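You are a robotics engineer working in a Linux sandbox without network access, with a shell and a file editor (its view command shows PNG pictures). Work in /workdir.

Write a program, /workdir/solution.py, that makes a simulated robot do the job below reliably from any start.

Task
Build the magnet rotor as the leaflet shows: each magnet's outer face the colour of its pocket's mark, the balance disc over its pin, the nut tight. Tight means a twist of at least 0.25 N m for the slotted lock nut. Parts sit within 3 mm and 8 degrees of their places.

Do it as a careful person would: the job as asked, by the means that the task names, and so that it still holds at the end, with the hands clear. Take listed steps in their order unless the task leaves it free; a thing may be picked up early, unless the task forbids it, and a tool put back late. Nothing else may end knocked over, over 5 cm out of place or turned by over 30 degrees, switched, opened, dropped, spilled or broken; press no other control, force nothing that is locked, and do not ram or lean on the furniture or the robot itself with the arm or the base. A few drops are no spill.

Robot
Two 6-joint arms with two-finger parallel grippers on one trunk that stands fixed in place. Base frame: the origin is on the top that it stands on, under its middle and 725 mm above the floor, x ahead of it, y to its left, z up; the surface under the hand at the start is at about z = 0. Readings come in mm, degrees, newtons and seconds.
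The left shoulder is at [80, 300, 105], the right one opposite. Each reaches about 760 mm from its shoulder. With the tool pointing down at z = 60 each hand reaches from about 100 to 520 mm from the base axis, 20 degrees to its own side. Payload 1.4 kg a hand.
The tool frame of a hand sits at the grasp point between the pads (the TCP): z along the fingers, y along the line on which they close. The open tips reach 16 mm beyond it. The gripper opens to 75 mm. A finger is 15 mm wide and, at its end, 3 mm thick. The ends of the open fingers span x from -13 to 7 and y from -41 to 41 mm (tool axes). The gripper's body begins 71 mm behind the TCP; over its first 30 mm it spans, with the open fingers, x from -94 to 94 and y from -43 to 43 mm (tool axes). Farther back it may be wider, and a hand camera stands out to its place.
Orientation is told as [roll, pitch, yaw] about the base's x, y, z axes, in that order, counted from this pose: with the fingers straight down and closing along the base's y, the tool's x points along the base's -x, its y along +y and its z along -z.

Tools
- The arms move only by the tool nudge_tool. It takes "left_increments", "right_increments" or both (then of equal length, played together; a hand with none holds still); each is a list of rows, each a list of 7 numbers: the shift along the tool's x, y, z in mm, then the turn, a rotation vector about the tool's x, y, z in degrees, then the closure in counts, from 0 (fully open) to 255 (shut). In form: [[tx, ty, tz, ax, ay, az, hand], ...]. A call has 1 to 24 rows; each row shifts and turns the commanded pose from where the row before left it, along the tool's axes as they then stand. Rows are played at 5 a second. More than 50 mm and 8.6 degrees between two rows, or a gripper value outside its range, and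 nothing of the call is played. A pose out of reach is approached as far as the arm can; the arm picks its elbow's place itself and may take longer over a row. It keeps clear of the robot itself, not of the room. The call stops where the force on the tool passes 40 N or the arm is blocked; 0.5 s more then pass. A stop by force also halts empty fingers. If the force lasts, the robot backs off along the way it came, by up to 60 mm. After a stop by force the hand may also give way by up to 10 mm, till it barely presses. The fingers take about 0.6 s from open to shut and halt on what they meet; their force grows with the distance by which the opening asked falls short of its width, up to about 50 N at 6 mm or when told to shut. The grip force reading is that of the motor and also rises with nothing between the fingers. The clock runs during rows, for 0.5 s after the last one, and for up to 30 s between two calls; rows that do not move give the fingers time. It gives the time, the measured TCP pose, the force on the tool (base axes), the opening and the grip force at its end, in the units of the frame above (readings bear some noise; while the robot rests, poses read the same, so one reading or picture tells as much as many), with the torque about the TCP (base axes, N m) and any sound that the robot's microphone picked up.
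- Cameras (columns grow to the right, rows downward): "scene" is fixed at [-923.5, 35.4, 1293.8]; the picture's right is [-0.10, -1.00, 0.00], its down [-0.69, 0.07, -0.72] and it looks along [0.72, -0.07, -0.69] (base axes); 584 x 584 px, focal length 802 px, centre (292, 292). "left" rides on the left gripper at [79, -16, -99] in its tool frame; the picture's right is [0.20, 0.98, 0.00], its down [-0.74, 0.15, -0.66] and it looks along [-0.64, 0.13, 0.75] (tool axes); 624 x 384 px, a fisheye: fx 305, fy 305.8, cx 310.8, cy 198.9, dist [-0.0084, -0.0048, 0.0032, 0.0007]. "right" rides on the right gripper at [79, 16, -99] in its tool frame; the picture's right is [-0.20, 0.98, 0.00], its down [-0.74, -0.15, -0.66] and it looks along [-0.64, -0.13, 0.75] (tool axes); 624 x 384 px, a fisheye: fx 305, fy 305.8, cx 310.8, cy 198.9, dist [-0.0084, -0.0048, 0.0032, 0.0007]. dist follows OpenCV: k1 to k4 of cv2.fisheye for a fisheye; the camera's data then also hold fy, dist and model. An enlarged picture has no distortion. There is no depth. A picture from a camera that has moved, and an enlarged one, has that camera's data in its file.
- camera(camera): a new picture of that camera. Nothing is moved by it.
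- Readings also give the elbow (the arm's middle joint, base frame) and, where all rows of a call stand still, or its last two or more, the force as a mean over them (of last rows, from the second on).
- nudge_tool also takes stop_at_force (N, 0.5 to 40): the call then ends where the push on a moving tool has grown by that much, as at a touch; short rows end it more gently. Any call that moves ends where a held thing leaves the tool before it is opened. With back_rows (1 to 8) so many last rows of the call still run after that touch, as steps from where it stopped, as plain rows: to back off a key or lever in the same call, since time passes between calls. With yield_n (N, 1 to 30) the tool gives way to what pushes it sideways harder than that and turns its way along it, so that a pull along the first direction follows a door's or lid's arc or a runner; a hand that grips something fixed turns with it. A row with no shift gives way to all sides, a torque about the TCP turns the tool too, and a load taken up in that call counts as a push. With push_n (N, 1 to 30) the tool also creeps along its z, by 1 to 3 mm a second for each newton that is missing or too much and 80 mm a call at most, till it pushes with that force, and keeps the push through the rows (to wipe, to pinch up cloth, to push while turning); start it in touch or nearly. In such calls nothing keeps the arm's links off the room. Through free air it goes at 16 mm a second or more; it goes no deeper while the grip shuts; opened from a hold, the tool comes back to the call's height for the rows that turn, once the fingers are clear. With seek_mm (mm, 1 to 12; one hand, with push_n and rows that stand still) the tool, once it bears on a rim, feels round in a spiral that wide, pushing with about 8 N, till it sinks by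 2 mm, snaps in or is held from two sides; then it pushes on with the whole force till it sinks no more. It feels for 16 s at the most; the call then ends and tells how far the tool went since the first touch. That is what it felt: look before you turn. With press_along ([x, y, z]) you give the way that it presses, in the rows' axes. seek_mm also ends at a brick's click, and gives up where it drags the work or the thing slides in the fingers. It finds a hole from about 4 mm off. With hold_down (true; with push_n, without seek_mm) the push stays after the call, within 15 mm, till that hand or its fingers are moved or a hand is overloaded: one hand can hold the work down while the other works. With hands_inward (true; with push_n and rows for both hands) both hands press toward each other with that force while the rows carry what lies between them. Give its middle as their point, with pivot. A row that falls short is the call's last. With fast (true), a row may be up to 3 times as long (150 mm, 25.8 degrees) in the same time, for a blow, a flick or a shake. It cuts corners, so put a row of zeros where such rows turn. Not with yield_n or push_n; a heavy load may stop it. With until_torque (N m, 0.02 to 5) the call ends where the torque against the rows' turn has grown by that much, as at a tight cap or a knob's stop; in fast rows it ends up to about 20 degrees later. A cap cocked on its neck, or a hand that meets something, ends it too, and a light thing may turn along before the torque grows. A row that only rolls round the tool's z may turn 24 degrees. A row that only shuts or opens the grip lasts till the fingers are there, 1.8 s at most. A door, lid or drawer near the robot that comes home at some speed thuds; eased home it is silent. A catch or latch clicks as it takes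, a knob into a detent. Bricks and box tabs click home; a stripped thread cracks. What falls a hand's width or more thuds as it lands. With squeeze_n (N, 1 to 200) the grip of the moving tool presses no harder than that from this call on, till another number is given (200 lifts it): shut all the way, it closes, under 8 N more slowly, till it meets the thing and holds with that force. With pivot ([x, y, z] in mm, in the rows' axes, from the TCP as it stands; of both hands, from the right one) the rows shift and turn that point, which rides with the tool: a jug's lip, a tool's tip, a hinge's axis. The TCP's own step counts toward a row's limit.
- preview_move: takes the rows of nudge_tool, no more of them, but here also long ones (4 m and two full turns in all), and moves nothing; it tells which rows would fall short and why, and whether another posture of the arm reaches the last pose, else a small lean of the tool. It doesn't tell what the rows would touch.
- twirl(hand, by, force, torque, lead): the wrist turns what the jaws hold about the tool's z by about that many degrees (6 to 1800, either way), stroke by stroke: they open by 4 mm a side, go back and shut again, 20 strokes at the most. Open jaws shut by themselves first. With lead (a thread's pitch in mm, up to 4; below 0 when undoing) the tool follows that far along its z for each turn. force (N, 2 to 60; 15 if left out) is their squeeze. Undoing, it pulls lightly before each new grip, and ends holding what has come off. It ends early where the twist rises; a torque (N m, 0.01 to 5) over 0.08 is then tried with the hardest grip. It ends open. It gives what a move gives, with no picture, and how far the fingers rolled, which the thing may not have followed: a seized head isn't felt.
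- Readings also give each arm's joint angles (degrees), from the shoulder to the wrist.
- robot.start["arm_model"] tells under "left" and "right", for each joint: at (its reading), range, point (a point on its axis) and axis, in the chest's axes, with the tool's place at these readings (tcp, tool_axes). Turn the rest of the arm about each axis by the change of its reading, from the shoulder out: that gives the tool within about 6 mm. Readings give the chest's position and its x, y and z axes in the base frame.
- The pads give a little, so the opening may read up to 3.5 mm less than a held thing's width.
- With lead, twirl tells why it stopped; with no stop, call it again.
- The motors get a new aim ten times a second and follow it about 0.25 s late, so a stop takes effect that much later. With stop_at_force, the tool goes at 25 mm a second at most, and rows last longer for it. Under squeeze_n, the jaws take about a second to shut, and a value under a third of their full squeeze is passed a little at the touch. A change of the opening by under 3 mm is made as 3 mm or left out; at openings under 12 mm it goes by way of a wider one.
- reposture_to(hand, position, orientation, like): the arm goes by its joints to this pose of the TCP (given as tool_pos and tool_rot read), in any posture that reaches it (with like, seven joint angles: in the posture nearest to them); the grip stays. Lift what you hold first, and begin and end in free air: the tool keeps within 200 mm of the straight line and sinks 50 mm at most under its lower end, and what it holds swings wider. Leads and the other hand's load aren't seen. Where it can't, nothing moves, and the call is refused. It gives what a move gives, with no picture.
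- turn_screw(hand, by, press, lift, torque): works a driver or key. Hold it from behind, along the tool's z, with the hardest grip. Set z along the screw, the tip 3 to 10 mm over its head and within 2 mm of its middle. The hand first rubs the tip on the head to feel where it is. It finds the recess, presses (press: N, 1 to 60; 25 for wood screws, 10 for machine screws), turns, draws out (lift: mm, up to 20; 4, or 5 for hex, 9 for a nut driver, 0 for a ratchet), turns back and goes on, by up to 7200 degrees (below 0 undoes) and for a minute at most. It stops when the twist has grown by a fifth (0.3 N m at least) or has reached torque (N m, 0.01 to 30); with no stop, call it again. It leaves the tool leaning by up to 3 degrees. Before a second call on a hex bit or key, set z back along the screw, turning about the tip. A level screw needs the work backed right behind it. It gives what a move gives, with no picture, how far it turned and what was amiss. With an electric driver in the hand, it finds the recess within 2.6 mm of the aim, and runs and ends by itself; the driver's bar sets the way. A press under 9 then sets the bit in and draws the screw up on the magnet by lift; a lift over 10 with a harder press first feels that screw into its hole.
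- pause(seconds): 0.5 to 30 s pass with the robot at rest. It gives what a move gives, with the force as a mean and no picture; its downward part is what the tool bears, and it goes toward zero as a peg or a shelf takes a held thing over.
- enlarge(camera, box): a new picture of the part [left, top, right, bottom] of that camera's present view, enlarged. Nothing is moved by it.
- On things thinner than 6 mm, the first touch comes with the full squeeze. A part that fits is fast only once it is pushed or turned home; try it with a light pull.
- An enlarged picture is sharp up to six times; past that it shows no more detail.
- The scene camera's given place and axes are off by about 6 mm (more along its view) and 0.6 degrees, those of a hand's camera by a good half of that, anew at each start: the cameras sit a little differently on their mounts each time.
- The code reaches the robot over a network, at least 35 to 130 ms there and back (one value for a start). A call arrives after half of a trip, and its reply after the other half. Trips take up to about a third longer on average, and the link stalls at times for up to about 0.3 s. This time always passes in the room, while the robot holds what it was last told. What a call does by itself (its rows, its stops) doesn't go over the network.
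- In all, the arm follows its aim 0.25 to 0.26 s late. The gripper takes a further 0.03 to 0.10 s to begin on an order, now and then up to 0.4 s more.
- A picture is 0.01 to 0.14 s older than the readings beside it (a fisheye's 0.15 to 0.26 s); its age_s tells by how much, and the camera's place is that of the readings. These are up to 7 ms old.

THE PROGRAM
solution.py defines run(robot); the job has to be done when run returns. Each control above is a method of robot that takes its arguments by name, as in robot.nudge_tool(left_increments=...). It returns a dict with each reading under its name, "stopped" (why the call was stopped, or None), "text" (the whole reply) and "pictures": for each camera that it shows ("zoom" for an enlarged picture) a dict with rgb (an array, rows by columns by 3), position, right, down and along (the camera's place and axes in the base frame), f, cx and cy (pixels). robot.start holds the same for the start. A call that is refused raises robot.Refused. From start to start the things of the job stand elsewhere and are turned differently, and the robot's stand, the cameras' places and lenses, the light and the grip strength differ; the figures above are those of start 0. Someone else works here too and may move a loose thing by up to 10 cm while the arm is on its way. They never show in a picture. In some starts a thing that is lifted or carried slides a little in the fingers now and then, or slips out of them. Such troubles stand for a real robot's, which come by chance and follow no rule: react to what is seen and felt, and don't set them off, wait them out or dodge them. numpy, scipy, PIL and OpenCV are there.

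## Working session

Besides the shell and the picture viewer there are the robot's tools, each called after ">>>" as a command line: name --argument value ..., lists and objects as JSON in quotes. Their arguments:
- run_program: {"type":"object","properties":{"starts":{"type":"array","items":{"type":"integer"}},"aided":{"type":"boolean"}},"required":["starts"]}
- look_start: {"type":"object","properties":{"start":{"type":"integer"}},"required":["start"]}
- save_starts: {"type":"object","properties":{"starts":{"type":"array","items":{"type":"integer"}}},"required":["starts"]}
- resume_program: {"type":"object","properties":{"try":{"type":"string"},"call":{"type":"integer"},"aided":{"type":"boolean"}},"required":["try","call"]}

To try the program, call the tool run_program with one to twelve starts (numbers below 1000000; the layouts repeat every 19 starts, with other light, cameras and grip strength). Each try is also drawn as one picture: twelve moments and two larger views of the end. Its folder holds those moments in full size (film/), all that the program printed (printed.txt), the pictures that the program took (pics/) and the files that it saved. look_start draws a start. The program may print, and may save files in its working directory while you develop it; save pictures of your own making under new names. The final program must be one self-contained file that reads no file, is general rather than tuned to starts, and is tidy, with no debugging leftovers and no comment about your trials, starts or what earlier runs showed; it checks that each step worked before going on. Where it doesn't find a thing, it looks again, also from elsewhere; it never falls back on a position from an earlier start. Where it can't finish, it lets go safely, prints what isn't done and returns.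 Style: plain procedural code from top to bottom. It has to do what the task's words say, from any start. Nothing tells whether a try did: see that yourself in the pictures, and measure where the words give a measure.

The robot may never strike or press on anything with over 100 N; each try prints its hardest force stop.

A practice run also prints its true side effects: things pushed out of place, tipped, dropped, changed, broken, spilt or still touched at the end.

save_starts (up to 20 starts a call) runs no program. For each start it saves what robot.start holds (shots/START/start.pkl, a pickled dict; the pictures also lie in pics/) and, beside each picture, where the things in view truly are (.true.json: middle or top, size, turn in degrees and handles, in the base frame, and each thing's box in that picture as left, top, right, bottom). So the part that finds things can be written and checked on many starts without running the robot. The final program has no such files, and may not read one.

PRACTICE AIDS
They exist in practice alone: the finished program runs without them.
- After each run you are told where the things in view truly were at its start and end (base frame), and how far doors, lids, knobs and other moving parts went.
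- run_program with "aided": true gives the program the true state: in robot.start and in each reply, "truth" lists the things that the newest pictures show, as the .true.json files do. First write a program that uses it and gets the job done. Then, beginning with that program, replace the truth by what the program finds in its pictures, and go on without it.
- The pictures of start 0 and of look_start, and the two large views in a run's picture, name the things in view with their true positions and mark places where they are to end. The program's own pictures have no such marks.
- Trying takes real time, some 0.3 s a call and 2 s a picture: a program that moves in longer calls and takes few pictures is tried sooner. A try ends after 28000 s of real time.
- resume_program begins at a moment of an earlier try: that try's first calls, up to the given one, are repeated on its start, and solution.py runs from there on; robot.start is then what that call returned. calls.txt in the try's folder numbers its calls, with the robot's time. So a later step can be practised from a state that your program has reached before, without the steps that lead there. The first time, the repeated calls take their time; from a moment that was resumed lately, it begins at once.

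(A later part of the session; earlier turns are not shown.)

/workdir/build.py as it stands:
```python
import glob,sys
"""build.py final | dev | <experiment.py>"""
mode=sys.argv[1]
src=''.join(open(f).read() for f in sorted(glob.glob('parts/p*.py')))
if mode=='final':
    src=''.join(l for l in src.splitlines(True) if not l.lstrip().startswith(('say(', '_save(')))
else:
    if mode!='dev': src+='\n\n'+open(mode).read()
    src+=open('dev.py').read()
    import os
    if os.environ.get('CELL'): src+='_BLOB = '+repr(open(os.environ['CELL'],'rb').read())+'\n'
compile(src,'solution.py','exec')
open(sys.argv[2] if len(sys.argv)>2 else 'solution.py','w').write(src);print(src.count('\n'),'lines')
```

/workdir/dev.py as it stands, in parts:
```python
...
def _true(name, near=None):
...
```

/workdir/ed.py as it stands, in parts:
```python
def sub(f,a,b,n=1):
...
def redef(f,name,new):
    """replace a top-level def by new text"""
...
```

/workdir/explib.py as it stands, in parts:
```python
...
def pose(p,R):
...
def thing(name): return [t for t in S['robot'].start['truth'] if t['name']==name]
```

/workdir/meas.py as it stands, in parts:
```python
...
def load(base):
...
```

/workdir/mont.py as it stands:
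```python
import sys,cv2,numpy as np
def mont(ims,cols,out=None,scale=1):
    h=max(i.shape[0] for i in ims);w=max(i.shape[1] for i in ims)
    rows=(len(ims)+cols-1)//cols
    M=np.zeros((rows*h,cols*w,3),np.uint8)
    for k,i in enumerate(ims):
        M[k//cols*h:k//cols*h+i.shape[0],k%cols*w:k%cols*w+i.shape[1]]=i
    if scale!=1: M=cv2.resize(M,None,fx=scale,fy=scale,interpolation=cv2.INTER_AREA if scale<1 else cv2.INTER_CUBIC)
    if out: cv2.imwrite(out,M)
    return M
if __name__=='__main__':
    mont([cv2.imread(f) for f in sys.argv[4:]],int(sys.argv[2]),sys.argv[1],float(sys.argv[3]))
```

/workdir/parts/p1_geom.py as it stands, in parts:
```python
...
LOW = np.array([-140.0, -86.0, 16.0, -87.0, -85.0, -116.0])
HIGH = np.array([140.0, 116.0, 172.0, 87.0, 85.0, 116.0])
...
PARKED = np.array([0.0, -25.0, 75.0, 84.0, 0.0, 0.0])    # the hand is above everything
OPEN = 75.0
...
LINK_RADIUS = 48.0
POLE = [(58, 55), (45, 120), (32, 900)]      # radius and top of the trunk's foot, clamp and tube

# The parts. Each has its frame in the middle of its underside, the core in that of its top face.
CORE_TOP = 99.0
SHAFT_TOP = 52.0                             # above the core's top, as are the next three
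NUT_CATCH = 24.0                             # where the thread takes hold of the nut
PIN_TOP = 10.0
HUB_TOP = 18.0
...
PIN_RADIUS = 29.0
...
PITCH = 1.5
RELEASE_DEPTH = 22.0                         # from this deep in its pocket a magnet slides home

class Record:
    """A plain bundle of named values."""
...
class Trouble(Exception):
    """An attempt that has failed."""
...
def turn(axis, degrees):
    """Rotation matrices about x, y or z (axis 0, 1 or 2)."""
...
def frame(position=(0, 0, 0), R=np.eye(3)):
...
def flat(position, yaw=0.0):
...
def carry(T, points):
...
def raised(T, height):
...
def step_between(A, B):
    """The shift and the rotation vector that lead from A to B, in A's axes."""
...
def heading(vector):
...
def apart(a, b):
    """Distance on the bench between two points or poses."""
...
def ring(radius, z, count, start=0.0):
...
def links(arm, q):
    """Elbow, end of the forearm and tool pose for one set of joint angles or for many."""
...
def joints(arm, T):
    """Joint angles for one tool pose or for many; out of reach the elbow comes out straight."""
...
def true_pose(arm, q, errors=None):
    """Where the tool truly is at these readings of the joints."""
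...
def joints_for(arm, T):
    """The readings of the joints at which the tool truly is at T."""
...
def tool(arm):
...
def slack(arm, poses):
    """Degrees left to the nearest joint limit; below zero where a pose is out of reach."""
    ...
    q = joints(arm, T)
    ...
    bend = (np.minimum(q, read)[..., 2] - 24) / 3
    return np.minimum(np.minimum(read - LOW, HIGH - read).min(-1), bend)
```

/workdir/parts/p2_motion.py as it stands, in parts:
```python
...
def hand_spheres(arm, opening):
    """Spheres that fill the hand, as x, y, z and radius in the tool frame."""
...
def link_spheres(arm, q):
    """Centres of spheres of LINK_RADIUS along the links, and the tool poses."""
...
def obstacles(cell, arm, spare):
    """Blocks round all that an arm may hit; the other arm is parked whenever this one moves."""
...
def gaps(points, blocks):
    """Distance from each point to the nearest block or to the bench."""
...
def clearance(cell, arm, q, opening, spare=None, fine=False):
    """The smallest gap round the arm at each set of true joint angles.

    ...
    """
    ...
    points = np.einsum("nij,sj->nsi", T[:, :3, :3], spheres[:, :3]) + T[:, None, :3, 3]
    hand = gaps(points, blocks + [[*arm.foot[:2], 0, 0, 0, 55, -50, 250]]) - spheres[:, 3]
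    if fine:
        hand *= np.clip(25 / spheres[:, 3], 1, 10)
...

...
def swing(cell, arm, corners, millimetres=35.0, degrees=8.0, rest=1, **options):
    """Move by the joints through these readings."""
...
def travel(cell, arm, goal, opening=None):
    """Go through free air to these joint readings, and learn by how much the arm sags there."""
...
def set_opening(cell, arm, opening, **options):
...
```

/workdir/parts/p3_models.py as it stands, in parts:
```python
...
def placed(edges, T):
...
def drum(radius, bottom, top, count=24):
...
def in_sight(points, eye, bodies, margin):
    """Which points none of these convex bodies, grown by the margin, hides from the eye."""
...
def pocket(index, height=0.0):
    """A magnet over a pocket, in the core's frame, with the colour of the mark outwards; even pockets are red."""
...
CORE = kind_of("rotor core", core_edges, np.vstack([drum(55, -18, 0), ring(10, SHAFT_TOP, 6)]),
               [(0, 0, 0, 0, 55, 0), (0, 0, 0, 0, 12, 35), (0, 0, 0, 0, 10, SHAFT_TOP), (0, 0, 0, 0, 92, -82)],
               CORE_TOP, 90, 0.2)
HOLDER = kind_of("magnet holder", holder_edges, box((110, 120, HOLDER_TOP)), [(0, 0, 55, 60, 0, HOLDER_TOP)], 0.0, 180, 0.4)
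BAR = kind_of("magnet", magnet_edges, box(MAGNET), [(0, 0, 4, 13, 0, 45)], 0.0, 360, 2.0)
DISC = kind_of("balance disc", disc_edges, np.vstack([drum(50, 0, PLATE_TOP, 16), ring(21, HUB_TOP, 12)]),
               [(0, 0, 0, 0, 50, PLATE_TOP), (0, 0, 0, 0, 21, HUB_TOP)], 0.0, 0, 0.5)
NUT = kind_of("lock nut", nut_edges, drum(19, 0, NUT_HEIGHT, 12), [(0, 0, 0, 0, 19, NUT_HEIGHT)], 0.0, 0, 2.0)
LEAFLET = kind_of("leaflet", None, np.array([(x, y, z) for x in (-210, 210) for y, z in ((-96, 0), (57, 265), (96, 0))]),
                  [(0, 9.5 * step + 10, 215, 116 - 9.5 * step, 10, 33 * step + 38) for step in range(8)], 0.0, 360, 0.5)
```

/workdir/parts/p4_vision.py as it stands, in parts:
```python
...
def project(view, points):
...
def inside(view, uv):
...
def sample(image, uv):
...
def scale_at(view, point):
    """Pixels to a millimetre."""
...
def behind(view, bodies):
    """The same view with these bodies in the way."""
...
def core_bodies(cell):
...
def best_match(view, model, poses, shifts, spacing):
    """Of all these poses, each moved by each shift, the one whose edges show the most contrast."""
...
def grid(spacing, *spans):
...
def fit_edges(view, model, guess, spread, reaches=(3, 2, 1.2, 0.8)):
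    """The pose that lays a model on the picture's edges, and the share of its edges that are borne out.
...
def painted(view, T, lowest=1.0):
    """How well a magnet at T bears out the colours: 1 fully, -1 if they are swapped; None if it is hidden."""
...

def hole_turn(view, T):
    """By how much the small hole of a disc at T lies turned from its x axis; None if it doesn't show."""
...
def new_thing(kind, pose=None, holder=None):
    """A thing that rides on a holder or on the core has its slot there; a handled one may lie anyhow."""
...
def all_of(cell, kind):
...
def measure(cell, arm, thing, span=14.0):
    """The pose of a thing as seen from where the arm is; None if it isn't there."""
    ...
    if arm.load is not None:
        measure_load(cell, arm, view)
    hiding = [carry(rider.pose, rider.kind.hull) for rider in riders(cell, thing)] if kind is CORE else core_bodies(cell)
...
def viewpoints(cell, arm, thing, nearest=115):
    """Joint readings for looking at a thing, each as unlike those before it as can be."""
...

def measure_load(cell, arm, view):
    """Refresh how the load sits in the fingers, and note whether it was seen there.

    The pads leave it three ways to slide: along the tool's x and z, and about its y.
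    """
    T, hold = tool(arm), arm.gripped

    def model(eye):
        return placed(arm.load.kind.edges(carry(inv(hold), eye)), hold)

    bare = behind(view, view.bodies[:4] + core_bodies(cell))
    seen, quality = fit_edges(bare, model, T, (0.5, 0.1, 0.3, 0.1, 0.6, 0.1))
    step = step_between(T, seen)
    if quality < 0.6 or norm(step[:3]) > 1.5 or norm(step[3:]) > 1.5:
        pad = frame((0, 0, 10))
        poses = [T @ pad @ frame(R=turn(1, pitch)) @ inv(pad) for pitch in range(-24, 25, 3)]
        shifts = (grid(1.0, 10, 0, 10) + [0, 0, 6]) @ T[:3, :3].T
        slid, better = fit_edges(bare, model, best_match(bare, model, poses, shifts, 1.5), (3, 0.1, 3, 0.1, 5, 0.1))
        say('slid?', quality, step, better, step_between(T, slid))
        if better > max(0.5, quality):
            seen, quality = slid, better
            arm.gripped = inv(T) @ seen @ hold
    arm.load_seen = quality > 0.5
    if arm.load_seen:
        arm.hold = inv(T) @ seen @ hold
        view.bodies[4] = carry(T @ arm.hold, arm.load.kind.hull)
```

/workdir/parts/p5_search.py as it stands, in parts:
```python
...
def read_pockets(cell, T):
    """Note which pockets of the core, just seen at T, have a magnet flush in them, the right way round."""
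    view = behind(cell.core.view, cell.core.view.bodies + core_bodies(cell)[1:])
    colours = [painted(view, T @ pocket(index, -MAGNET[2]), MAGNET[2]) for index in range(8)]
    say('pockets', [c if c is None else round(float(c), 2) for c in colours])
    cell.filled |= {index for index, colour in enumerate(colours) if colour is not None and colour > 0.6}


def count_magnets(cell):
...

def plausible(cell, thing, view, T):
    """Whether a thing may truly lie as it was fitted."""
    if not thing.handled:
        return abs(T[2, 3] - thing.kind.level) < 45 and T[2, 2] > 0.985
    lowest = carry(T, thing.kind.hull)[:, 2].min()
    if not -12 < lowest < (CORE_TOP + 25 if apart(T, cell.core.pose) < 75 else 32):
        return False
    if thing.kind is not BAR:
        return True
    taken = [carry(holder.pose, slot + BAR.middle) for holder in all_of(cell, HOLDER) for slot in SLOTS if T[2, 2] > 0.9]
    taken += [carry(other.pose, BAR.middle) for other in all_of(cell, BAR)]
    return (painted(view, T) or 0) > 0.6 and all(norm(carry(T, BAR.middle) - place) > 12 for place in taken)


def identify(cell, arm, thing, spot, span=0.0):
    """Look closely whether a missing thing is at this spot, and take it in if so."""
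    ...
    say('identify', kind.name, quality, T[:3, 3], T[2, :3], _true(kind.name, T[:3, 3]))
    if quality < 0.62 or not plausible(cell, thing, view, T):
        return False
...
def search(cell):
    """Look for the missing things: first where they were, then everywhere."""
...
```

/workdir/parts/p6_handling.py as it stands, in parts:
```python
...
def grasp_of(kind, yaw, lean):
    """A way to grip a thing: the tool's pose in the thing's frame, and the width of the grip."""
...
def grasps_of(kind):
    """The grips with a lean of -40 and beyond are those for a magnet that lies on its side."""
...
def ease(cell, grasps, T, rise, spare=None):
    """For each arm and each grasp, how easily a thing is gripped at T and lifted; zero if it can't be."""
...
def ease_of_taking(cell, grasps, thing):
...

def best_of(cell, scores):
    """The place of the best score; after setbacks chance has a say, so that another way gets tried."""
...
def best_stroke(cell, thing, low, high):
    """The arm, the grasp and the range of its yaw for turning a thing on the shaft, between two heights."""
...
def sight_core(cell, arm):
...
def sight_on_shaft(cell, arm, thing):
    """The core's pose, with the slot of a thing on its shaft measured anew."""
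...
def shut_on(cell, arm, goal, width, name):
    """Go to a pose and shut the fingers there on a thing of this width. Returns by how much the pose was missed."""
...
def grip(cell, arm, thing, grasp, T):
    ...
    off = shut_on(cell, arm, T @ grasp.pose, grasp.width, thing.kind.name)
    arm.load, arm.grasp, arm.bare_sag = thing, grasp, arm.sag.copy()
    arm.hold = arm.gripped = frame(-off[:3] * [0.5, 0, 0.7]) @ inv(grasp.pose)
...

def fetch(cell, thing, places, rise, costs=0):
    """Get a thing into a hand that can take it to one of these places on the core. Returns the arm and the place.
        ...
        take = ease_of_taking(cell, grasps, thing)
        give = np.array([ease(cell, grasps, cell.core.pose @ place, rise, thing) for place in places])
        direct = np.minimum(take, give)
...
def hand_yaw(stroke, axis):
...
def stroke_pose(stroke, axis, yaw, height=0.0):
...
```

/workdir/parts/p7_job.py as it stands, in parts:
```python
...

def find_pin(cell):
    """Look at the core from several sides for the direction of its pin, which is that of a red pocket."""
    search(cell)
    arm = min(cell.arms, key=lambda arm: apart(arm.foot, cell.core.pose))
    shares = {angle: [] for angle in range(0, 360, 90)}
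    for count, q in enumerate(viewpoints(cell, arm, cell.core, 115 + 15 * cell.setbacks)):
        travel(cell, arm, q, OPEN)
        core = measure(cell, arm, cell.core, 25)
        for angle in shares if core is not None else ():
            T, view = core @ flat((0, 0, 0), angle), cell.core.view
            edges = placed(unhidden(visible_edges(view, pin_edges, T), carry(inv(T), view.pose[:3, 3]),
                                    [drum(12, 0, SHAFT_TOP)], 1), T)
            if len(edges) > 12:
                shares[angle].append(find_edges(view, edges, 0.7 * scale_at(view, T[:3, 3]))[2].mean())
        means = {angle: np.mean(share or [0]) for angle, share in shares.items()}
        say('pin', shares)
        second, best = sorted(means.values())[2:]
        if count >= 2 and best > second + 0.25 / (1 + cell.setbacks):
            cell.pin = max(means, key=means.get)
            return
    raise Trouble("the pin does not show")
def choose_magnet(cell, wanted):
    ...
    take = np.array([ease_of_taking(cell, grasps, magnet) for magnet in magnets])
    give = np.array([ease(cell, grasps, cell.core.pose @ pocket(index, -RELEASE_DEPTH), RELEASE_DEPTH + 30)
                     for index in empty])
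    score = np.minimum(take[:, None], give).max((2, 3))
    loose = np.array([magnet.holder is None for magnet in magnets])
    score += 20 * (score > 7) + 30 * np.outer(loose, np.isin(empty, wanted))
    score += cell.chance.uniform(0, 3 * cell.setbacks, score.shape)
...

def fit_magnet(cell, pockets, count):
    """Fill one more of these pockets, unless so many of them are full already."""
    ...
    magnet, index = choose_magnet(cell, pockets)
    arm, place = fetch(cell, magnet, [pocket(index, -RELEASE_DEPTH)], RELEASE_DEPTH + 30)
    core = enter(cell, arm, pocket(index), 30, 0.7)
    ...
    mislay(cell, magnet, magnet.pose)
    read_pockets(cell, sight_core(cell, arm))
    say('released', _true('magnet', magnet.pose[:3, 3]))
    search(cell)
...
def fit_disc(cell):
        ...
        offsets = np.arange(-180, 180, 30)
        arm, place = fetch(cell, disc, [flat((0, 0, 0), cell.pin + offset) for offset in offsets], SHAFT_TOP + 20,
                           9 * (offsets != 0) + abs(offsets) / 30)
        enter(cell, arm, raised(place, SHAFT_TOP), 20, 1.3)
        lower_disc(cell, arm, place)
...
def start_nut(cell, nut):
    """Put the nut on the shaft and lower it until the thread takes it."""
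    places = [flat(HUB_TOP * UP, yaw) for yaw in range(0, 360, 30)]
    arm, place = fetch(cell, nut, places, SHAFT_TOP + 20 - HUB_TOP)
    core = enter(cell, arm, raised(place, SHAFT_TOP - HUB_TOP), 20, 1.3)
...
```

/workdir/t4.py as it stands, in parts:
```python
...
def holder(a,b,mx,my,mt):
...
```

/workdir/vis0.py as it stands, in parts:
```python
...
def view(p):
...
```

```bash
cd /workdir && cat t21.py | head -50; python - <<'EOF'
import pickle
L=pickle.load(open('/workdir/tmp/layouts.pkl','rb'))
print(type(L),len(L)); k=list(L)[0] if isinstance(L,dict) else 0; print(L[k])
EOF
```

```text
from t17 import *
def seg(a,b): return line(a,b,UP,UP,ANY,4)[:,:3]
W=np.vstack([seg((-200,y,0),(200,y,0)) for y in(-84,-70)]+[seg((s*200,y,0),(s*170,y,0)) for s in(-1,1) for y in range(-88,-60,2)])
A=np.vstack([seg((-200,y,0),(200,y,0)) for y in(-108,-122)]+[seg((s*225,y,0),(s*255,y,0)) for s in(-1,1) for y in range(-104,-76,2)])
for k in range(19):
    V=vv(k);O=np.array([oddness(v,0)[0] for v in V])
    tr=[t for t in L[k][1] if t['name']=='leaflet']
    s=''
    for chart in (O.sum(0)/np.maximum(1,(O!=0).sum(0)),O.sum(0)/(1+(O!=0).sum(0)),np.clip((O+O.clip(max=0)).sum(0)/2,-1,1)):
        S=np.array([likeness(chart,W,A,y) for y in range(0,360,4)])
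        y,i,j=np.unravel_index(S.argmax(),S.shape)
        d=step_between(flat(tr[0]['centre'][:2]+[0],tr[0]['yaw']),flat(BENCH[i,j],4*y))[[0,1,5]] if tr else (BENCH[i,j],4*y)
        S2=S.copy();S2[[(y+d_)%90 for d_ in range(-5,6)],max(0,i-20):i+20,max(0,j-20):j+20]=0
        s+=f' | {S.max():.2f} ({S2.max():.2f}) {d}'
    print(k,s)
<class 'dict'> 19
('runs/008_start103', [{'name': 'rotor magnet', 'centre': [211.0, 19.0, 27.0], 'size': [8.0, 26.0, 45.0], 'yaw': -49.0, 'tilt': 0, 'foot_top_z': [5.0, 50.0]}, {'name': 'rotor magnet', 'centre': [259.0, 60.0, 27.0], 'size': [8.0, 26.0, 45.0], 'yaw': 131.0, 'tilt': 0, 'foot_top_z': [5.0, 50.0]}, {'name': 'rotor magnet', 'centre': [242.0, -18.0, 27.0], 'size': [8.0, 26.0, 45.0], 'yaw': -49.0, 'tilt': 0, 'foot_top_z': [5.0, 50.0]}, {'name': 'rotor magnet', 'centre': [290.0, 24.0, 27.0], 'size': [8.0, 26.0, 45.0], 'yaw': -49.0, 'tilt': 0, 'foot_top_z': [5.0, 50.0]}, {'name': 'rotor magnet', 'centre': [334.0, -329.0, 27.0], 'size': [8.0, 26.0, 45.0], 'yaw': 125.0, 'tilt': 0, 'foot_top_z': [5.0, 50.0]}, {'name': 'rotor magnet', 'centre': [387.0, -292.0, 27.0], 'size': [8.0, 26.0, 45.0], 'yaw': -55.0, 'tilt': 0, 'foot_top_z': [5.0, 50.0]}, {'name': 'rotor magnet', 'centre': [362.0, -368.0, 27.0], 'size': [8.0, 26.0, 45.0], 'yaw': -55.0, 'tilt': 0, 'foot_top_z': [5.0, 50.0]}, {'name': 'rotor magnet', 'centre': [414.0, -332.0, 27.0], 'size': [8.0, 26.0, 45.0], 'yaw': 125.0, 'tilt': 0, 'foot_top_z': [5.0, 50.0]}, {'name': 'balance disc', 'centre': [185.0, 200.0, 9.0], 'size': [100.0, 100.0, 18.0], 'yaw': 144.0, 'tilt': 0, 'foot_top_z': [0.0, 18.0]}, {'name': 'slotted lock nut', 'centre': [588.0, -296.0, 7.0], 'size': [38.0, 38.0, 13.0], 'yaw': -164.0, 'tilt': 0, 'foot_top_z': [0.0, 13.0]}, {'name': 'magnet holder', 'centre': [374.0,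 -330.0, 10.0], 'size': [110.0, 120.0, 19.0], 'yaw': -55.0, 'tilt': 0, 'foot_top_z': [0.0, 19.0]}, {'name': 'rotor core', 'centre': [332.0, -163.0, 84.0], 'size': [110.0, 110.0, 135.0], 'yaw': -45.0, 'tilt': 0, 'foot_top_z': [16.0, 151.0]}, {'name': 'magnet holder', 'centre': [250.0, 21.0, 10.0], 'size': [110.0, 120.0, 19.0], 'yaw': -49.0, 'tilt': 0, 'foot_top_z': [0.0, 19.0]}, {'name': 'leaflet', 'centre': [531.0, 121.0, 133.0], 'size': [420.0, 193.0, 265.0], 'yaw': -41.0, 'tilt': 0, 'foot_top_z': [0.0, 265.0]}])
```

```bash
cd /workdir && python - <<'EOF'
from ed import *
# own shoulder
sub('p2','''    hand = gaps(points, blocks + [[*arm.foot[:2], 0, 0, 0, 55, -50, 250]]) - spheres[:, 3]
''','''    hand = gaps(points, blocks + [[*arm.foot[:2], 0, 0, 0, radius, -50, top] for radius, top in FOOT]) - spheres[:, 3]
''')
sub('p1','''POLE = [(58, 55), (45, 120), (32, 900)]      # radius and top of the trunk's foot, clamp and tube
''','''POLE = [(58, 55), (45, 120), (32, 900)]      # radius and top of the trunk's foot, clamp and tube
FOOT = [(92, 150), (55, 250)]                # the same for the room that a hand must leave round its own shoulder
''')
sub('p1','''

    return np.minimum(np.minimum(read - LOW, HIGH - read).min(-1), bend)

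'''.strip('\n')+'\n\n','''    return np.minimum(np.minimum(read - LOW, HIGH - read).min(-1), bend)
''')
# pin
redef('p3','pin_edges','')
sub('p4','''def hole_turn(''','''def pin_detail(view, T):
    """How much fine detail shows where a pin on T's x axis would stand out from the plain top; None if hidden."""
    points = np.vstack([ring(radius, z, 8) for radius in (1.2, 2.5) for z in np.arange(1, PIN_TOP + 1, 1.5)])
    points, eye = points + [PIN_RADIUS, 0, 0], carry(inv(T), view.pose[:3, 3])
    backdrop = points + (points - eye) * points[:, 2:] / (eye[2] - points[:, 2:])
    uv = project(view, carry(T, points))
    clear = (norm(backdrop, axis=1) < 36) & in_sight(backdrop, eye, [drum(13.5, 0, SHAFT_TOP + 1, 12)], 0)
    clear &= inside(view, uv) & in_sight(carry(T, points), view.pose[:3, 3], view.bodies, 2)
    if clear.sum() < 20:
        return None
    fine, coarse = (cv2.GaussianBlur(np.log(view.features[..., 0]), (0, 0), blur * scale_at(view, T[:3, 3]))
                    for blur in (0.2, 1.2))
    return sample(abs(fine - coarse), uv[clear]).mean()


def hole_turn(''')
redef('p7','find_pin','''
def find_pin(cell):
    """Look at the core from several sides for the direction of its pin, which is that of a red pocket."""
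    search(cell)
    arm = min(cell.arms, key=lambda arm: apart(arm.foot, cell.core.pose))
    details = {angle: [] for angle in range(0, 360, 90)}
    for count, q in enumerate(viewpoints(cell, arm, cell.core, 115 + 15 * cell.setbacks)):
        travel(cell, arm, q, OPEN)
        core = measure(cell, arm, cell.core, 25)
        for angle in details if core is not None else ():
            detail = pin_detail(cell.core.view, core @ flat((0, 0, 0), angle))
            details[angle] += [] if detail is None else [detail]
        means = {angle: np.mean(values or [0]) for angle, values in details.items()}
        say('pin', {angle: np.round(100 * np.array(values)) for angle, values in details.items()})
        second, best = sorted(means.values())[2:]
        if count >= 2 and best > max(0.07 / (1 + cell.setbacks), 2 * second):
            cell.pin = max(means, key=means.get)
            return
    raise Trouble("the pin does not show")
''')
redef('p4','measure_load','''
def measure_load(cell, arm, view):
    """Refresh how the load sits in the fingers, and note that it has been seen there.

    The soft pads let it tilt a little, and it may have slid along the tool's x and z or turned about its y.
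    """
    T, hold = tool(arm), arm.gripped

    def model(eye):
        return placed(arm.load.kind.edges(carry(inv(hold), eye)), hold)

    bare = behind(view, view.bodies[:4] + core_bodies(cell))
    seen, quality = fit_edges(bare, model, T, (0.7, 0.4, 0.5, 1.2, 0.8, 0.6))
    step = step_between(T, seen)
    if quality < 0.65 or norm(step[:3]) > 1.5 or abs(step[4]) > 1.5:
        pad = frame((0, 0, 10))
        poses = [T @ pad @ frame(R=turn(1, pitch)) @ inv(pad) for pitch in range(-24, 25, 3)]
        shifts = (grid(1.0, 10, 0, 10) + [0, 0, 4]) @ T[:3, :3].T
        slid, better = fit_edges(bare, model, best_match(bare, model, poses, shifts, 1.5), (3, 0.4, 3, 1.2, 5, 0.6))
        say('slid?', quality, step, better, step_between(T, slid))
        if better > max(0.6, quality):
            seen, quality = slid, better
            arm.gripped = inv(T) @ seen @ hold
    if quality > 0.55:
        arm.hold, arm.load_seen = inv(T) @ seen @ hold, True
        view.bodies[4] = carry(T @ arm.hold, arm.load.kind.hull)
''')
sub('p6','arm.load, arm.grasp, arm.bare_sag = thing, grasp, arm.sag.copy()','arm.load, arm.load_seen, arm.grasp, arm.bare_sag = thing, False, grasp, arm.sag.copy()')
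# plausibility
redef('p5','plausible','''
def plausible(cell, thing, view, T):
    """Whether a thing may truly lie as it was fitted, and isn't one that is known already."""
    if not thing.handled:
        twin = any(apart(T, other.pose) < 105 for other in all_of(cell, thing.kind))
        return abs(T[2, 3] - thing.kind.level) < 70 and T[2, 2] > 0.98 and not twin
    lowest = carry(T, thing.kind.hull)[:, 2].min()
    if not -12 < lowest < (CORE_TOP + 25 if apart(T, cell.core.pose) < 75 else 32):
        return False
    if thing.kind is not BAR:
        return True
    in_slot = T[2, 2] > 0.9 and any(apart(T, holder.pose) < 62 for holder in all_of(cell, HOLDER))
    twin = any(norm(carry(T, BAR.middle) - carry(other.pose, BAR.middle)) < 12 for other in all_of(cell, BAR))
    return (painted(view, T) or 0) > 0.6 and not in_slot and not twin
''')
sub('p5',"if quality < 0.62 or not plausible","if quality < (0.62 if thing.handled else 0.7) or not plausible")
sub('p5','''    cell.filled |= {index for index, colour in enumerate(colours) if colour is not None and colour > 0.6}
''','''    cell.filled |= {index for index, colour in enumerate(colours) if colour is not None and colour > 0.6}
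    return colours
''')
sub('p5','''have a magnet flush in them, the right way round."""''','''have a magnet flush in them, the right way round.

    Returns how well each pocket bears that out; None for one that is hidden.
    """''')
# giving
sub('p6','''def best_of(''','''def ease_of_giving(cell, grasps, kind, place, spare=None):
    """The same for a place on the core, where the hand's camera must also have a fair view of the work."""
    top = CORE_TOP * 0
    return None


def best_of(''')
redef('p6','ease_of_giving','''
def ease_of_giving(cell, grasps, thing, place):
    """The same for a place on the core, where the hand's camera must also have a fair view of the work."""
    rise = (30 if thing.kind is BAR else SHAFT_TOP + 20) - place[2, 3]
    score, mouth = ease(cell, grasps, cell.core.pose @ place, rise, thing), raised(place, -place[2, 3])
    for side, arm in enumerate(cell.arms):
        eyes = (mouth @ np.array([grasp.pose for grasp in grasps]) @ arm.mount)[:, :3, 3]
        slant = np.degrees(np.arctan2(norm(eyes[:, :2] - mouth[:2, 3], axis=1), eyes[:, 2]))
        score[side, (slant > 72) | (slant < 36) & (thing.kind is DISC)] = 0
        if thing.kind is BAR:
            hidden = ~in_sight(eyes, mouth[:3, 3], [drum(11, 0, SHAFT_TOP, 8)], 6)
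            score[side] = np.where(hidden | (slant > 62), score[side].clip(max=8), score[side])
    return score
''')
sub('p6','def fetch(cell, thing, places, rise, costs=0):','def fetch(cell, thing, places, costs=0):')
sub('p6','ease(cell, grasps, cell.core.pose @ place, rise, thing) for place in places','ease_of_giving(cell, grasps, thing, place) for place in places')
sub('p7','''    give = np.array([ease(cell, grasps, cell.core.pose @ pocket(index, -RELEASE_DEPTH), RELEASE_DEPTH + 30)
                     for index in empty])
''','''    give = np.array([ease_of_giving(cell, grasps, magnets[0], pocket(index, -RELEASE_DEPTH)) for index in empty])
''')
sub('p7','''    loose = np.array([magnet.holder is None for magnet in magnets])
''','''    loose = np.array([magnet.holder is None for magnet in magnets]) & take.any((1, 2))
''')
sub('p7',"[pocket(index, -RELEASE_DEPTH)], RELEASE_DEPTH + 30)","[pocket(index, -RELEASE_DEPTH)])")
sub('p7','''        arm, place = fetch(cell, disc, [flat((0, 0, 0), cell.pin + offset) for offset in offsets], SHAFT_TOP + 20,
                           9 * (offsets != 0) + abs(offsets) / 30)
''','''        places = [flat((0, 0, 0), cell.pin + offset) for offset in offsets]
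        arm, place = fetch(cell, disc, places, 9 * (offsets != 0) + abs(offsets) / 30)
''')
sub('p7',"fetch(cell, nut, places, SHAFT_TOP + 20 - HUB_TOP)","fetch(cell, nut, places)")
# pocket check
sub('p7','''def fit_magnet(''','''def inspect_pocket(cell, arm, index):
    """Look whether a pocket is full: from where the arm is, or else from the pocket's own side."""
    core = measure(cell, arm, cell.core)
    if core is not None and read_pockets(cell, core)[index] is not None:
        return
    mouth = cell.core.pose @ pocket(index)
    for q in sorted(viewpoints(cell, arm, cell.core), key=lambda q: apart(true_pose(arm, q) @ arm.mount, mouth)):
        travel(cell, arm, q, OPEN)
        core = measure(cell, arm, cell.core, 25)
        if core is not None and read_pockets(cell, core)[index] is not None:
            return


def fit_magnet(''')
sub('p7',"    read_pockets(cell, sight_core(cell, arm))\n","    inspect_pocket(cell, arm, index)\n")
# nut
redef('p6','sweep','''
def sweep(cell, stroke, axis, yaw, lead=0.0, pace=8.0):
    """Take the hand round the shaft from where it is to this yaw, sinking by the lead for each turn."""
    start = hand_yaw(stroke, axis)
    corners = [joints_for(stroke.arm, stroke_pose(stroke, axis, angle, lead * (angle - stroke.high) / 360))
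               for angle in np.linspace(start, yaw, 2 + int(abs(yaw - start) / 7))[1:]]
    swing(cell, stroke.arm, corners, 30.0, pace, rest=2)
''')
redef('p7','fit_nut','''
def turn_nut(cell, stroke, nut):
    """Give the nut one stroke, in short pulls once it is nearly down. Tells whether it withstood a firm one."""
    arm, span = stroke.arm, stroke.high - stroke.low
    axis = raised(sight_on_shaft(cell, arm, nut), nut.slot[2, 3] + 1.5)
    shut_on(cell, arm, stroke_pose(stroke, axis, stroke.high), stroke.grasp.width, NUT.name)
    down, slack_twist = nut.slot[2, 3] < HUB_TOP + 1.5, arm.moment[2]
    for yaw in np.linspace(stroke.high, stroke.low, 2 + down * int(span / 30))[1:]:
        sweep(cell, stroke, axis, yaw, PITCH + 1, 4.0 if down else 8.0)
        firm = down and arm.moment[2] - slack_twist > FIRM_TWIST
        say('swept', stroke.high - hand_yaw(stroke, axis), slack_twist, arm.moment * 10, _true(NUT.name))
        if firm:
            break
    set_opening(cell, arm, stroke.grasp.width + 14)
    sweep(cell, stroke, axis, stroke.high)
    return firm


def fit_nut(cell):
    """Run the nut down stroke by stroke until it has withstood a firm pull twice in a row."""
    search(cell)
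    nut = all_of(cell, NUT)[0]
    if nut.holder is None:
        start_nut(cell, nut)
    stroke = best_stroke(cell, nut, HUB_TOP, NUT_CATCH + 25)
    say('stroke', stroke.arm.name, stroke.grasp.lean, stroke.low, stroke.high)
    above = stroke_pose(stroke, cell.core.pose, stroke.high, NUT_CATCH + 25)
    travel(cell, stroke.arm, joints_for(stroke.arm, above), stroke.grasp.width + 14)
    firm_pulls = 0
    for _ in range(4 + int(2000 / (stroke.high - stroke.low))):
        firm_pulls = firm_pulls + 1 if turn_nut(cell, stroke, nut) else 0
        if firm_pulls == 2:
            return
    raise Trouble("the nut does not come tight")
''')
sub('p1','''RELEASE_DEPTH = 22.0 ''','''FIRM_TWIST = 0.35                            # N m: the 0.25 asked for, and what the joints' friction may add
RELEASE_DEPTH = 22.0 ''')
EOF
python build.py dev; grep -n "def stand_clear" -A6 parts/p7_job.py; cat > t26.py <<'EOF'
from off import *
import off
say=lambda *a:None
L=pickle.load(open('tmp/layouts.pkl','rb'))
def mk(k):
    cell=Record(arms=[],things=[],sightings=[],missing=[],filled=set(),pin=0,chance=np.random.default_rng(0),setbacks=0)
    for name,side in (('left',1),('right',-1)):
        cell.arms.append(Record(name=name,foot=np.array([60.,300.*side,0]),errors=np.zeros(9),load=None,mount=frame((79,-16*side,-99))))
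    K={'rotor magnet':BAR,'balance disc':DISC,'slotted lock nut':NUT,'magnet holder':HOLDER,'rotor core':CORE,'leaflet':LEAFLET}
    for t in L[k][1]:
        kind=K.get(t['name'])
        if kind is None: continue
        z={CORE.name:99,BAR.name:4.5}.get(kind.name,0)
        th=new_thing(kind,flat(t['centre'][:2]+[z],t['yaw']));cell.things.append(th)
        if kind is CORE: cell.core=th
    return cell
if __name__=='__main__':
  for k in range(19):
    cell=mk(k);s=f'{k:2d} core {cell.core.pose[:2,3]}'
    for kind in (DISC,NUT):
        for th in all_of(cell,kind):
            g=grasps_of(kind);take=ease_of_taking(cell,g,th)
            give=np.array([ease_of_giving(cell,g,th,flat((0,0,0 if kind is DISC else 18),a)) for a in range(0,360,30)])
            s+=f' | {kind.name[-4:]} {th.pose[:2,3]} take {take.max():.0f}({(take>0).sum()}) direct {np.minimum(take,give).max():.0f}'
    g=grasps_of(BAR);M=all_of(cell,BAR)
    take=np.array([ease_of_taking(cell,g,m) for m in M]);give=np.array([ease_of_giving(cell,g,M[0],pocket(i,-22)) for i in range(8)])
    sc=np.minimum(take[:,None],give).max((2,3));r,c=linear_sum_assignment(sc+20*(sc>7),maximize=True)
    print(s,'| take',take.max((1,2)).astype(int),'give',give.max((1,2)).astype(int),'pairs',sc[r,c].astype(int))
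EOF
python t26.py
```

```text
1908 lines
222:def stand_clear(cell):
223-    free_hands(cell)
224-    for arm in cell.arms:
225-        park(cell, arm)
226-
227-
228-def run(robot):
 0 core [ 332. -163.] | disc [108. 112.] take 31(364) direct 26 |  nut [ 534. -491.] take 28(113) direct 25 | take [31 31 31 31 31 29 29 26] give [26 23 21 26 22 27 27 23] pairs [27 23 19 21 21 26 27 21]
 1 core [ 332. -163.] | disc [171.  77.] take 31(552) direct 26 |  nut [ 533. -448.] take 30(127) direct 26 | take [31 31 31 31 31 27 27 26] give [26 23 21 26 22 27 27 23] pairs [20 26 22 26 27 27 22 21]
 2 core [ 332. -163.] | disc [106.  86.] take 31(343) direct 26 |  nut [ 648. -248.] take 20(26) direct 20 | take [31 31 31 31 31 31 31 29] give [26 23 21 26 22 27 27 23] pairs [26 22 20 26 21 22 27 27]
 3 core [350. -20.] | disc [ 694. -142.] take 11(5) direct 0 |  nut [ 155. -166.] take 31(298) direct 25 | take [25 20 27 23 31 31 31 31] give [25 26 25 21 21 21 25 26] pairs [25 20 23 21 23 26 21 23]
 4 core [ 368. -198.] | disc [131. 135.] take 31(408) direct 26 |  nut [ 471. -457.] take 31(254) direct 26 | take [31 31 31 31 27 27 25 23] give [26 20 23 26 25 27 27 21] pairs [25 21 27 26 23 21 25 10]
 5 core [ 403. -233.] | disc [148.  63.] take 31(512) direct 26 |  nut [ 504. -403.] take 31(200) direct 26 | take [31 31 31 31 26 22 25 20] give [21  8 23 23 26 27 27 21] pairs [22 27 27 26  8 21 21 20]
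 6 core [ 297. -198.] | disc [150. 173.] take 31(162) direct 24 |  nut [ 490. -414.] take 31(215) direct 28 | take [31 31 31 31 31 31 31 30] give [26 23 23 26 21 27 27 21] pairs [24 19 22 27 21 27 24 21]
 7 core [ 270. -200.] | disc [258. 204.] take 31(374) direct 22 |  nut [ 137. -252.] take 0(0) direct 0 | take [31 31 31 31 23 31 31 31] give [20 25 23 20 26 20 27 27] pairs [27 27 20 20 22 20 25 26]
 8 core [ 332. -163.] | disc [185. 200.] take 31(215) direct 22 |  nut [ 588. -296.] take 25(85) direct 25 | take [31 31 31 31 31 31 31 31] give [26 23 21 26 22 27 27 23] pairs [20 22 23 26 26 27 20 27]
 9 core [ 332. -163.] | disc [153.  69.] take 31(491) direct 26 |  nut [ 519. -348.] take 31(216) direct 26 | take [31 31 31 31 27 23 27 23] give [26 23 21 26 22 27 27 23] pairs [27 27 26 20 19 21 23 21]
10 core [ 332. -163.] | disc [ 44. 138.] take 31(179) direct 19 |  nut [ 250. -291.] take 31(214) direct 26 | take [31 31 31 31 31 25 31 25] give [26 23 21 26 22 27 27 23] pairs [18 22 27 27 26 21 23 21]
11 core [ 332. -163.] | disc [155. 195.] take 22(64) direct 22 |  nut [ 442. -123.] take 31(11) direct 26 | take [31 31 31 27 31 31 31 31] give [26 23 21 26 22 27 27 23] pairs [17 22 26 21 21 27 23 27]
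12 core [ 403. -233.] | disc [189.  -7.] take 31(595) direct 26 |  nut [ 662. -212.] take 18(13) direct 18 | take [31 31 31 31 31 27 27 26] give [21  8 23 23 26 27 27 21] pairs [ 8 26 21 27 22 21 27 21]
13 core [332. 163.] | disc [538. 450.] take 28(122) direct 25 |  nut [379.  16.] take 31(417) direct 26 | take [31 31 31 31 31 31 31 31] give [22 26 21 23 26 23 27 27] pairs [26 27 26 23 23 22 21 27]
14 core [332. 163.] | disc [543. 480.] take 26(105) direct 25 |  nut [  79. -121.] take 31(275) direct 25 | take [31 31 31 31 31 31 31 31] give [22 26 21 23 26 23 27 27] pairs [23 27 21 27 23 26 22 26]
15 core [ 297. -127.] | disc [194. 165.] take 31(397) direct 26 |  nut [ 523. -240.] take 31(195) direct 26 | take [31 31 31 31 31 31 31 31] give [23 23 21 23 25 27 27 26] pairs [21 22 27 27 23 26 21 21]
16 core [ 403. -233.] | disc [191. 121.] take 31(550) direct 26 |  nut [ 266. -394.] take 31(309) direct 26 | take [31 31 31 31 29 29 25 21] give [21  8 23 23 26 27 27 21] pairs [21 27 21 24 21 21 25  8]
17 core [332. 163.] | disc [578. 456.] take 24(67) direct 24 |  nut [103.  -1.] take 30(96) direct 23 | take [31 26 31 27 31 31 31 31] give [22 26 21 23 26 23 27 27] pairs [26 26 27 21 27 23 22 20]
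18 core [350. -20.] | disc [677.  10.] take 0(0) direct 0 |  nut [ 84. -81.] take 31(200) direct 24 | take [25 22 27 23 31 31 31 31] give [25 26 25 21 21 21 25 26] pairs [25 21 21 21 26 25 21 25]
```

```bash
cd /workdir && cat > t27.py <<'EOF'
from t26 import *
for k,kind in ((7,NUT),(18,DISC),(3,DISC),(12,NUT)):
    cell=mk(k);th=all_of(cell,kind)[0];print(k,L[k][0],[(t.kind.name,t.pose[:2,3],round(heading(t.pose[:3,0]))) for t in cell.things if t.kind is not BAR])
    G=[(y,l) for y in range(0,360,10) for l in range(-20,76,5)]
    g=[grasp_of(kind,*a) for a in G];poses=th.pose@np.array([x.pose for x in g])
    for arm in cell.arms:
        s=np.minimum(slack(arm,poses),slack(arm,raised(poses,45)));ok=np.flatnonzero(s>0)
        if len(ok)==0: print('  ',arm.name,'none',s.max());continue
        c=clearance(cell,arm,joints(arm,poses[ok]),g[0].width+14,th,True)
        o=np.argsort(-np.minimum(4*s[ok]-8,c))[:6]
        print('  ',arm.name,len(ok),[(G[ok[i]],round(s[ok[i]],1),round(float(c[i]))) for i in o])
EOF
python t27.py; ls shots/7/pics shots/18/pics; python mont.py tmp/m.png 2 1.3 shots/7/pics/*scene.png shots/18/pics/*scene.png
```

```text
7 runs/009_start102 [('balance disc', array([258., 204.]), -57), ('rotor core', array([ 270., -200.]), -90), ('leaflet', array([ 547., -126.]), -97), ('magnet holder', array([ 233., -358.]), -104), ('magnet holder', array([268., -39.]), -107), ('lock nut', array([ 137., -252.]), 103)]
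   left 130 [((140, 50), np.float64(18.6), -4), ((120, 45), np.float64(8.5), -7), ((130, 45), np.float64(13.0), -9), ((120, 40), np.float64(5.1), -13), ((140, 55), np.float64(20.8), -13), ((150, 55), np.float64(22.9), -13)]
   right 300 [((290, -20), np.float64(12.1), -52), ((290, -15), np.float64(13.6), -53), ((290, -10), np.float64(15.0), -67), ((290, -5), np.float64(16.2), -73), ((280, -5), np.float64(16.1), -79), ((280, 0), np.float64(17.2), -81)]
18 runs/010_start113 [('balance disc', array([677.,  10.]), 92), ('lock nut', array([ 84., -81.]), -85), ('leaflet', array([ 470., -320.]), -161), ('rotor core', array([350., -20.]), 180), ('magnet holder', array([504.,  84.]), -156), ('magnet holder', array([184.,  45.]), -171)]
   left 38 [((260, 55), np.float64(3.0), -6), ((210, 60), np.float64(0.7), -23), ((260, 60), np.float64(8.6), -23), ((220, 60), np.float64(7.0), -23), ((270, 60), np.float64(5.1), -23), ((250, 60), np.float64(10.2), -24)]
   right 34 [((290, 55), np.float64(2.5), -6), ((300, 55), np.float64(2.4), -6), ((280, 60), np.float64(7.1), -23), ((270, 60), np.float64(3.3), -23), ((320, 60), np.float64(2.9), -23), ((310, 60), np.float64(6.9), -23)]
3 runs/008_start98 [('balance disc', array([ 694., -142.]), 165), ('lock nut', array([ 155., -166.]), -18), ('leaflet', array([ 436., -365.]), -174), ('rotor core', array([350., -20.]), 180), ('magnet holder', array([148.,  -1.]), 176), ('magnet holder', array([513., 108.]), -158)]
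   left none -3.41307162940292
   right 53 [((190, 50), np.float64(5.3), 10), ((220, 50), np.float64(7.1), 10), ((210, 50), np.float64(7.9), 10), ((200, 50), np.float64(7.3), 10), ((230, 50), np.float64(4.6), 10), ((200, 55), np.float64(11.8), -6)]
12 runs/010_start107 [('balance disc', array([189.,  -7.]), -151), ('lock nut', array([ 662., -212.]), -69), ('rotor core', array([ 403., -233.]), -45), ('magnet holder', array([ 483., -399.]), -50), ('magnet holder', array([ 324., -112.]), -41), ('leaflet', array([513.,  54.]), -54)]
   left none -3.41307162940292
   right 87 [((100, 45), np.float64(10.5), 20), ((110, 45), np.float64(7.6), 20), ((90, 40), np.float64(7.4), 14), ((100, 40), np.float64(5.4), 22), ((90, 45), np.float64(12.1), 12), ((80, 40), np.float64(8.2), 9)]
shots/18/pics:
000_left.json
000_left.png
000_left.true.json
000_right.json
000_right.png
000_right.true.json
000_scene.json
000_scene.png
000_scene.true.json

shots/7/pics:
000_left.json
000_left.png
000_left.true.json
000_right.json
000_right.png
000_right.true.json
000_scene.json
000_scene.png
000_scene.true.json
```

View /workdir/tmp/m.png

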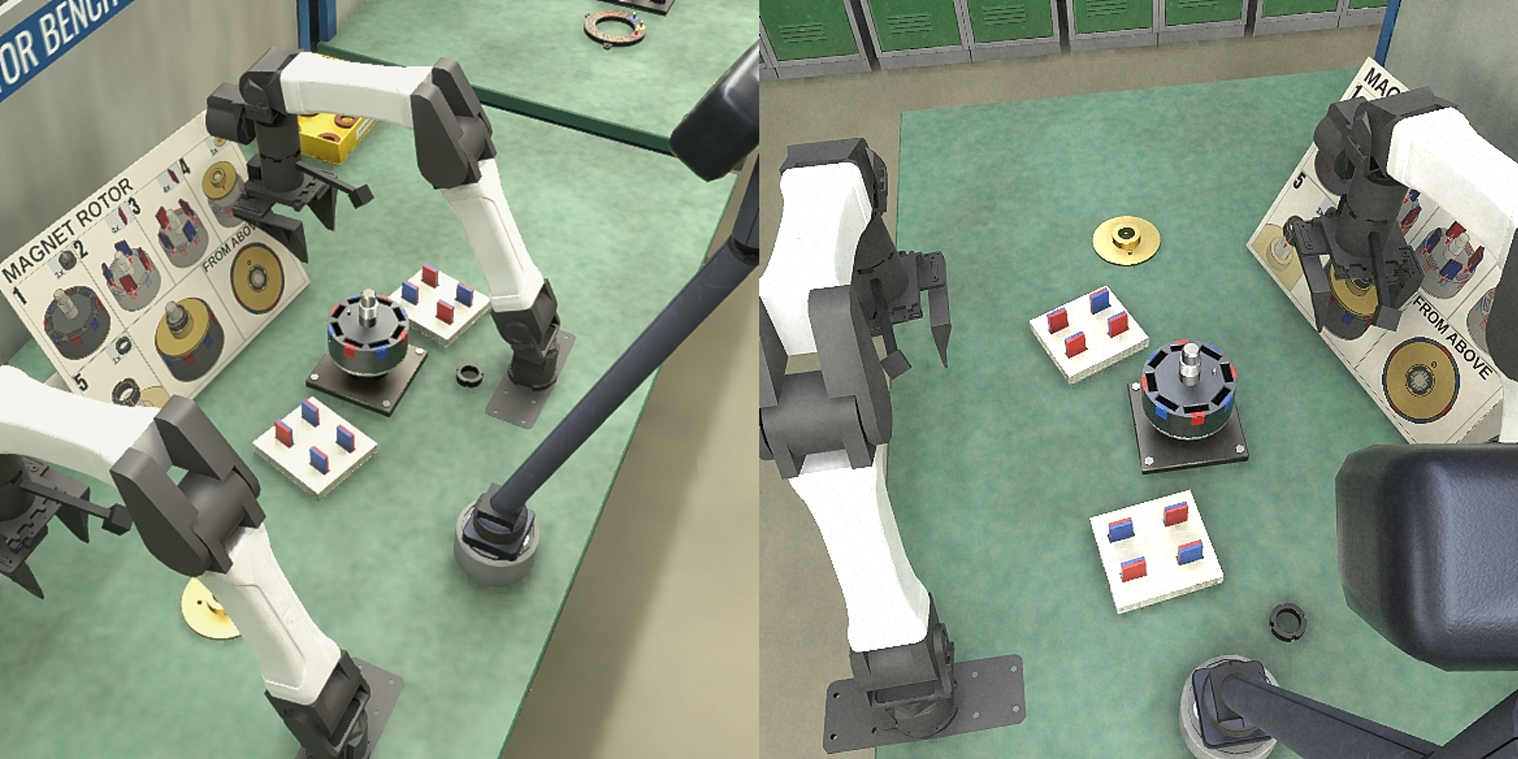

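```bash
cd /workdir && cat > t27.py <<'EOF'
from t26 import *
def why(cell,arm,T,opening,spare):
    q=joints(arm,T[None]);blocks=obstacles(cell,arm,spare);centres,TT=link_spheres(arm,q)
    sp=hand_spheres(arm,opening);pts=np.vstack([carry(TT[0],sp[:,:3]),centres[0]]);rad=np.r_[sp[:,3],[48]*9]
    out=[]
    for b in blocks+[[9999,9999,0,0,0,1,0,1]]:
        g=gaps(pts+[0,0,0 if b[0]==9999 else 1000],[[*b[:6],b[6]+(0 if b[0]==9999 else 1000),b[7]+(0 if b[0]==9999 else 1000)]])-rad
        out.append((round(float(g.min()),1),int(g.argmin()),np.array(b,float).round().astype(int).tolist()))
    return sorted(out)[:3]
cell=mk(7);th=all_of(cell,NUT)[0];arm=cell.arms[0]
for y in (140,160,175,190):
  for l in (25,35,45):
    T=th.pose@grasp_of(NUT,y,l).pose
    print(y,l,round(slack(arm,T),1),why(cell,arm,T,52,th))
print(links(cell.arms[1],PARKED)[2][:3,3])
EOF
python t27.py
```

```text
140 25 3.6 [(-46.5, 30, [60, -300, 0, 0, 0, 60, -50, 200]), (2.4, 0, [9999, 9999, 0, 0, 0, 1, 0, 1]), (14.7, 37, [35, -300, 0, 0, 0, 48, 153, 249])]
140 35 12.5 [(-29.9, 30, [60, -300, 0, 0, 0, 60, -50, 200]), (2.5, 0, [9999, 9999, 0, 0, 0, 1, 0, 1]), (17.7, 13, [270, -200, -90, 0, 0, 92, -50, 17])]
140 45 18.1 [(-12.0, 30, [60, -300, 0, 0, 0, 60, -50, 200]), (2.5, 0, [9999, 9999, 0, 0, 0, 1, 0, 1]), (8.5, 32, [270, -200, -90, 0, 0, 92, -50, 17])]
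160 25 6.8 [(-40.8, 30, [60, -300, 0, 0, 0, 60, -50, 200]), (2.4, 0, [9999, 9999, 0, 0, 0, 1, 0, 1]), (16.6, 37, [35, -300, 0, 0, 0, 48, 153, 249])]
160 35 15.4 [(-33.9, 30, [60, -300, 0, 0, 0, 60, -50, 200]), (2.5, 0, [9999, 9999, 0, 0, 0, 1, 0, 1]), (15.5, 9, [270, -200, -90, 0, 0, 92, -50, 17])]
160 45 21.1 [(-21.3, 30, [60, -300, 0, 0, 0, 60, -50, 200]), (2.5, 0, [9999, 9999, 0, 0, 0, 1, 0, 1]), (12.0, 13, [270, -200, -90, 0, 0, 92, -50, 17])]
175 25 7.4 [(-28.5, 28, [60, -300, 0, 0, 0, 60, -50, 200]), (2.4, 0, [9999, 9999, 0, 0, 0, 1, 0, 1]), (12.0, 48, [35, -300, 0, 0, 0, 48, 153, 249])]
175 35 15.9 [(-28.9, 30, [60, -300, 0, 0, 0, 60, -50, 200]), (2.5, 0, [9999, 9999, 0, 0, 0, 1, 0, 1]), (15.5, 9, [270, -200, -90, 0, 0, 92, -50, 17])]
175 45 21.8 [(-24.1, 30, [60, -300, 0, 0, 0, 60, -50, 200]), (2.5, 0, [9999, 9999, 0, 0, 0, 1, 0, 1]), (13.9, 13, [270, -200, -90, 0, 0, 92, -50, 17])]
190 25 6.8 [(-28.3, 48, [60, -300, 0, 0, 0, 60, -50, 200]), (2.2, 48, [35, -300, 0, 0, 0, 48, 153, 249]), (2.4, 0, [9999, 9999, 0, 0, 0, 1, 0, 1])]
190 35 15.3 [(-23.8, 26, [60, -300, 0, 0, 0, 60, -50, 200]), (2.5, 0, [9999, 9999, 0, 0, 0, 1, 0, 1]), (4.0, 48, [35, -300, 0, 0, 0, 48, 153, 249])]
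190 45 21.1 [(-22.4, 30, [60, -300, 0, 0, 0, 60, -50, 200]), (2.5, 0, [9999, 9999, 0, 0, 0, 1, 0, 1]), (6.1, 44, [0, 0, 0, 0, 0, 32, -50, 900])]
[ 259.83 -300.    349.13]
```

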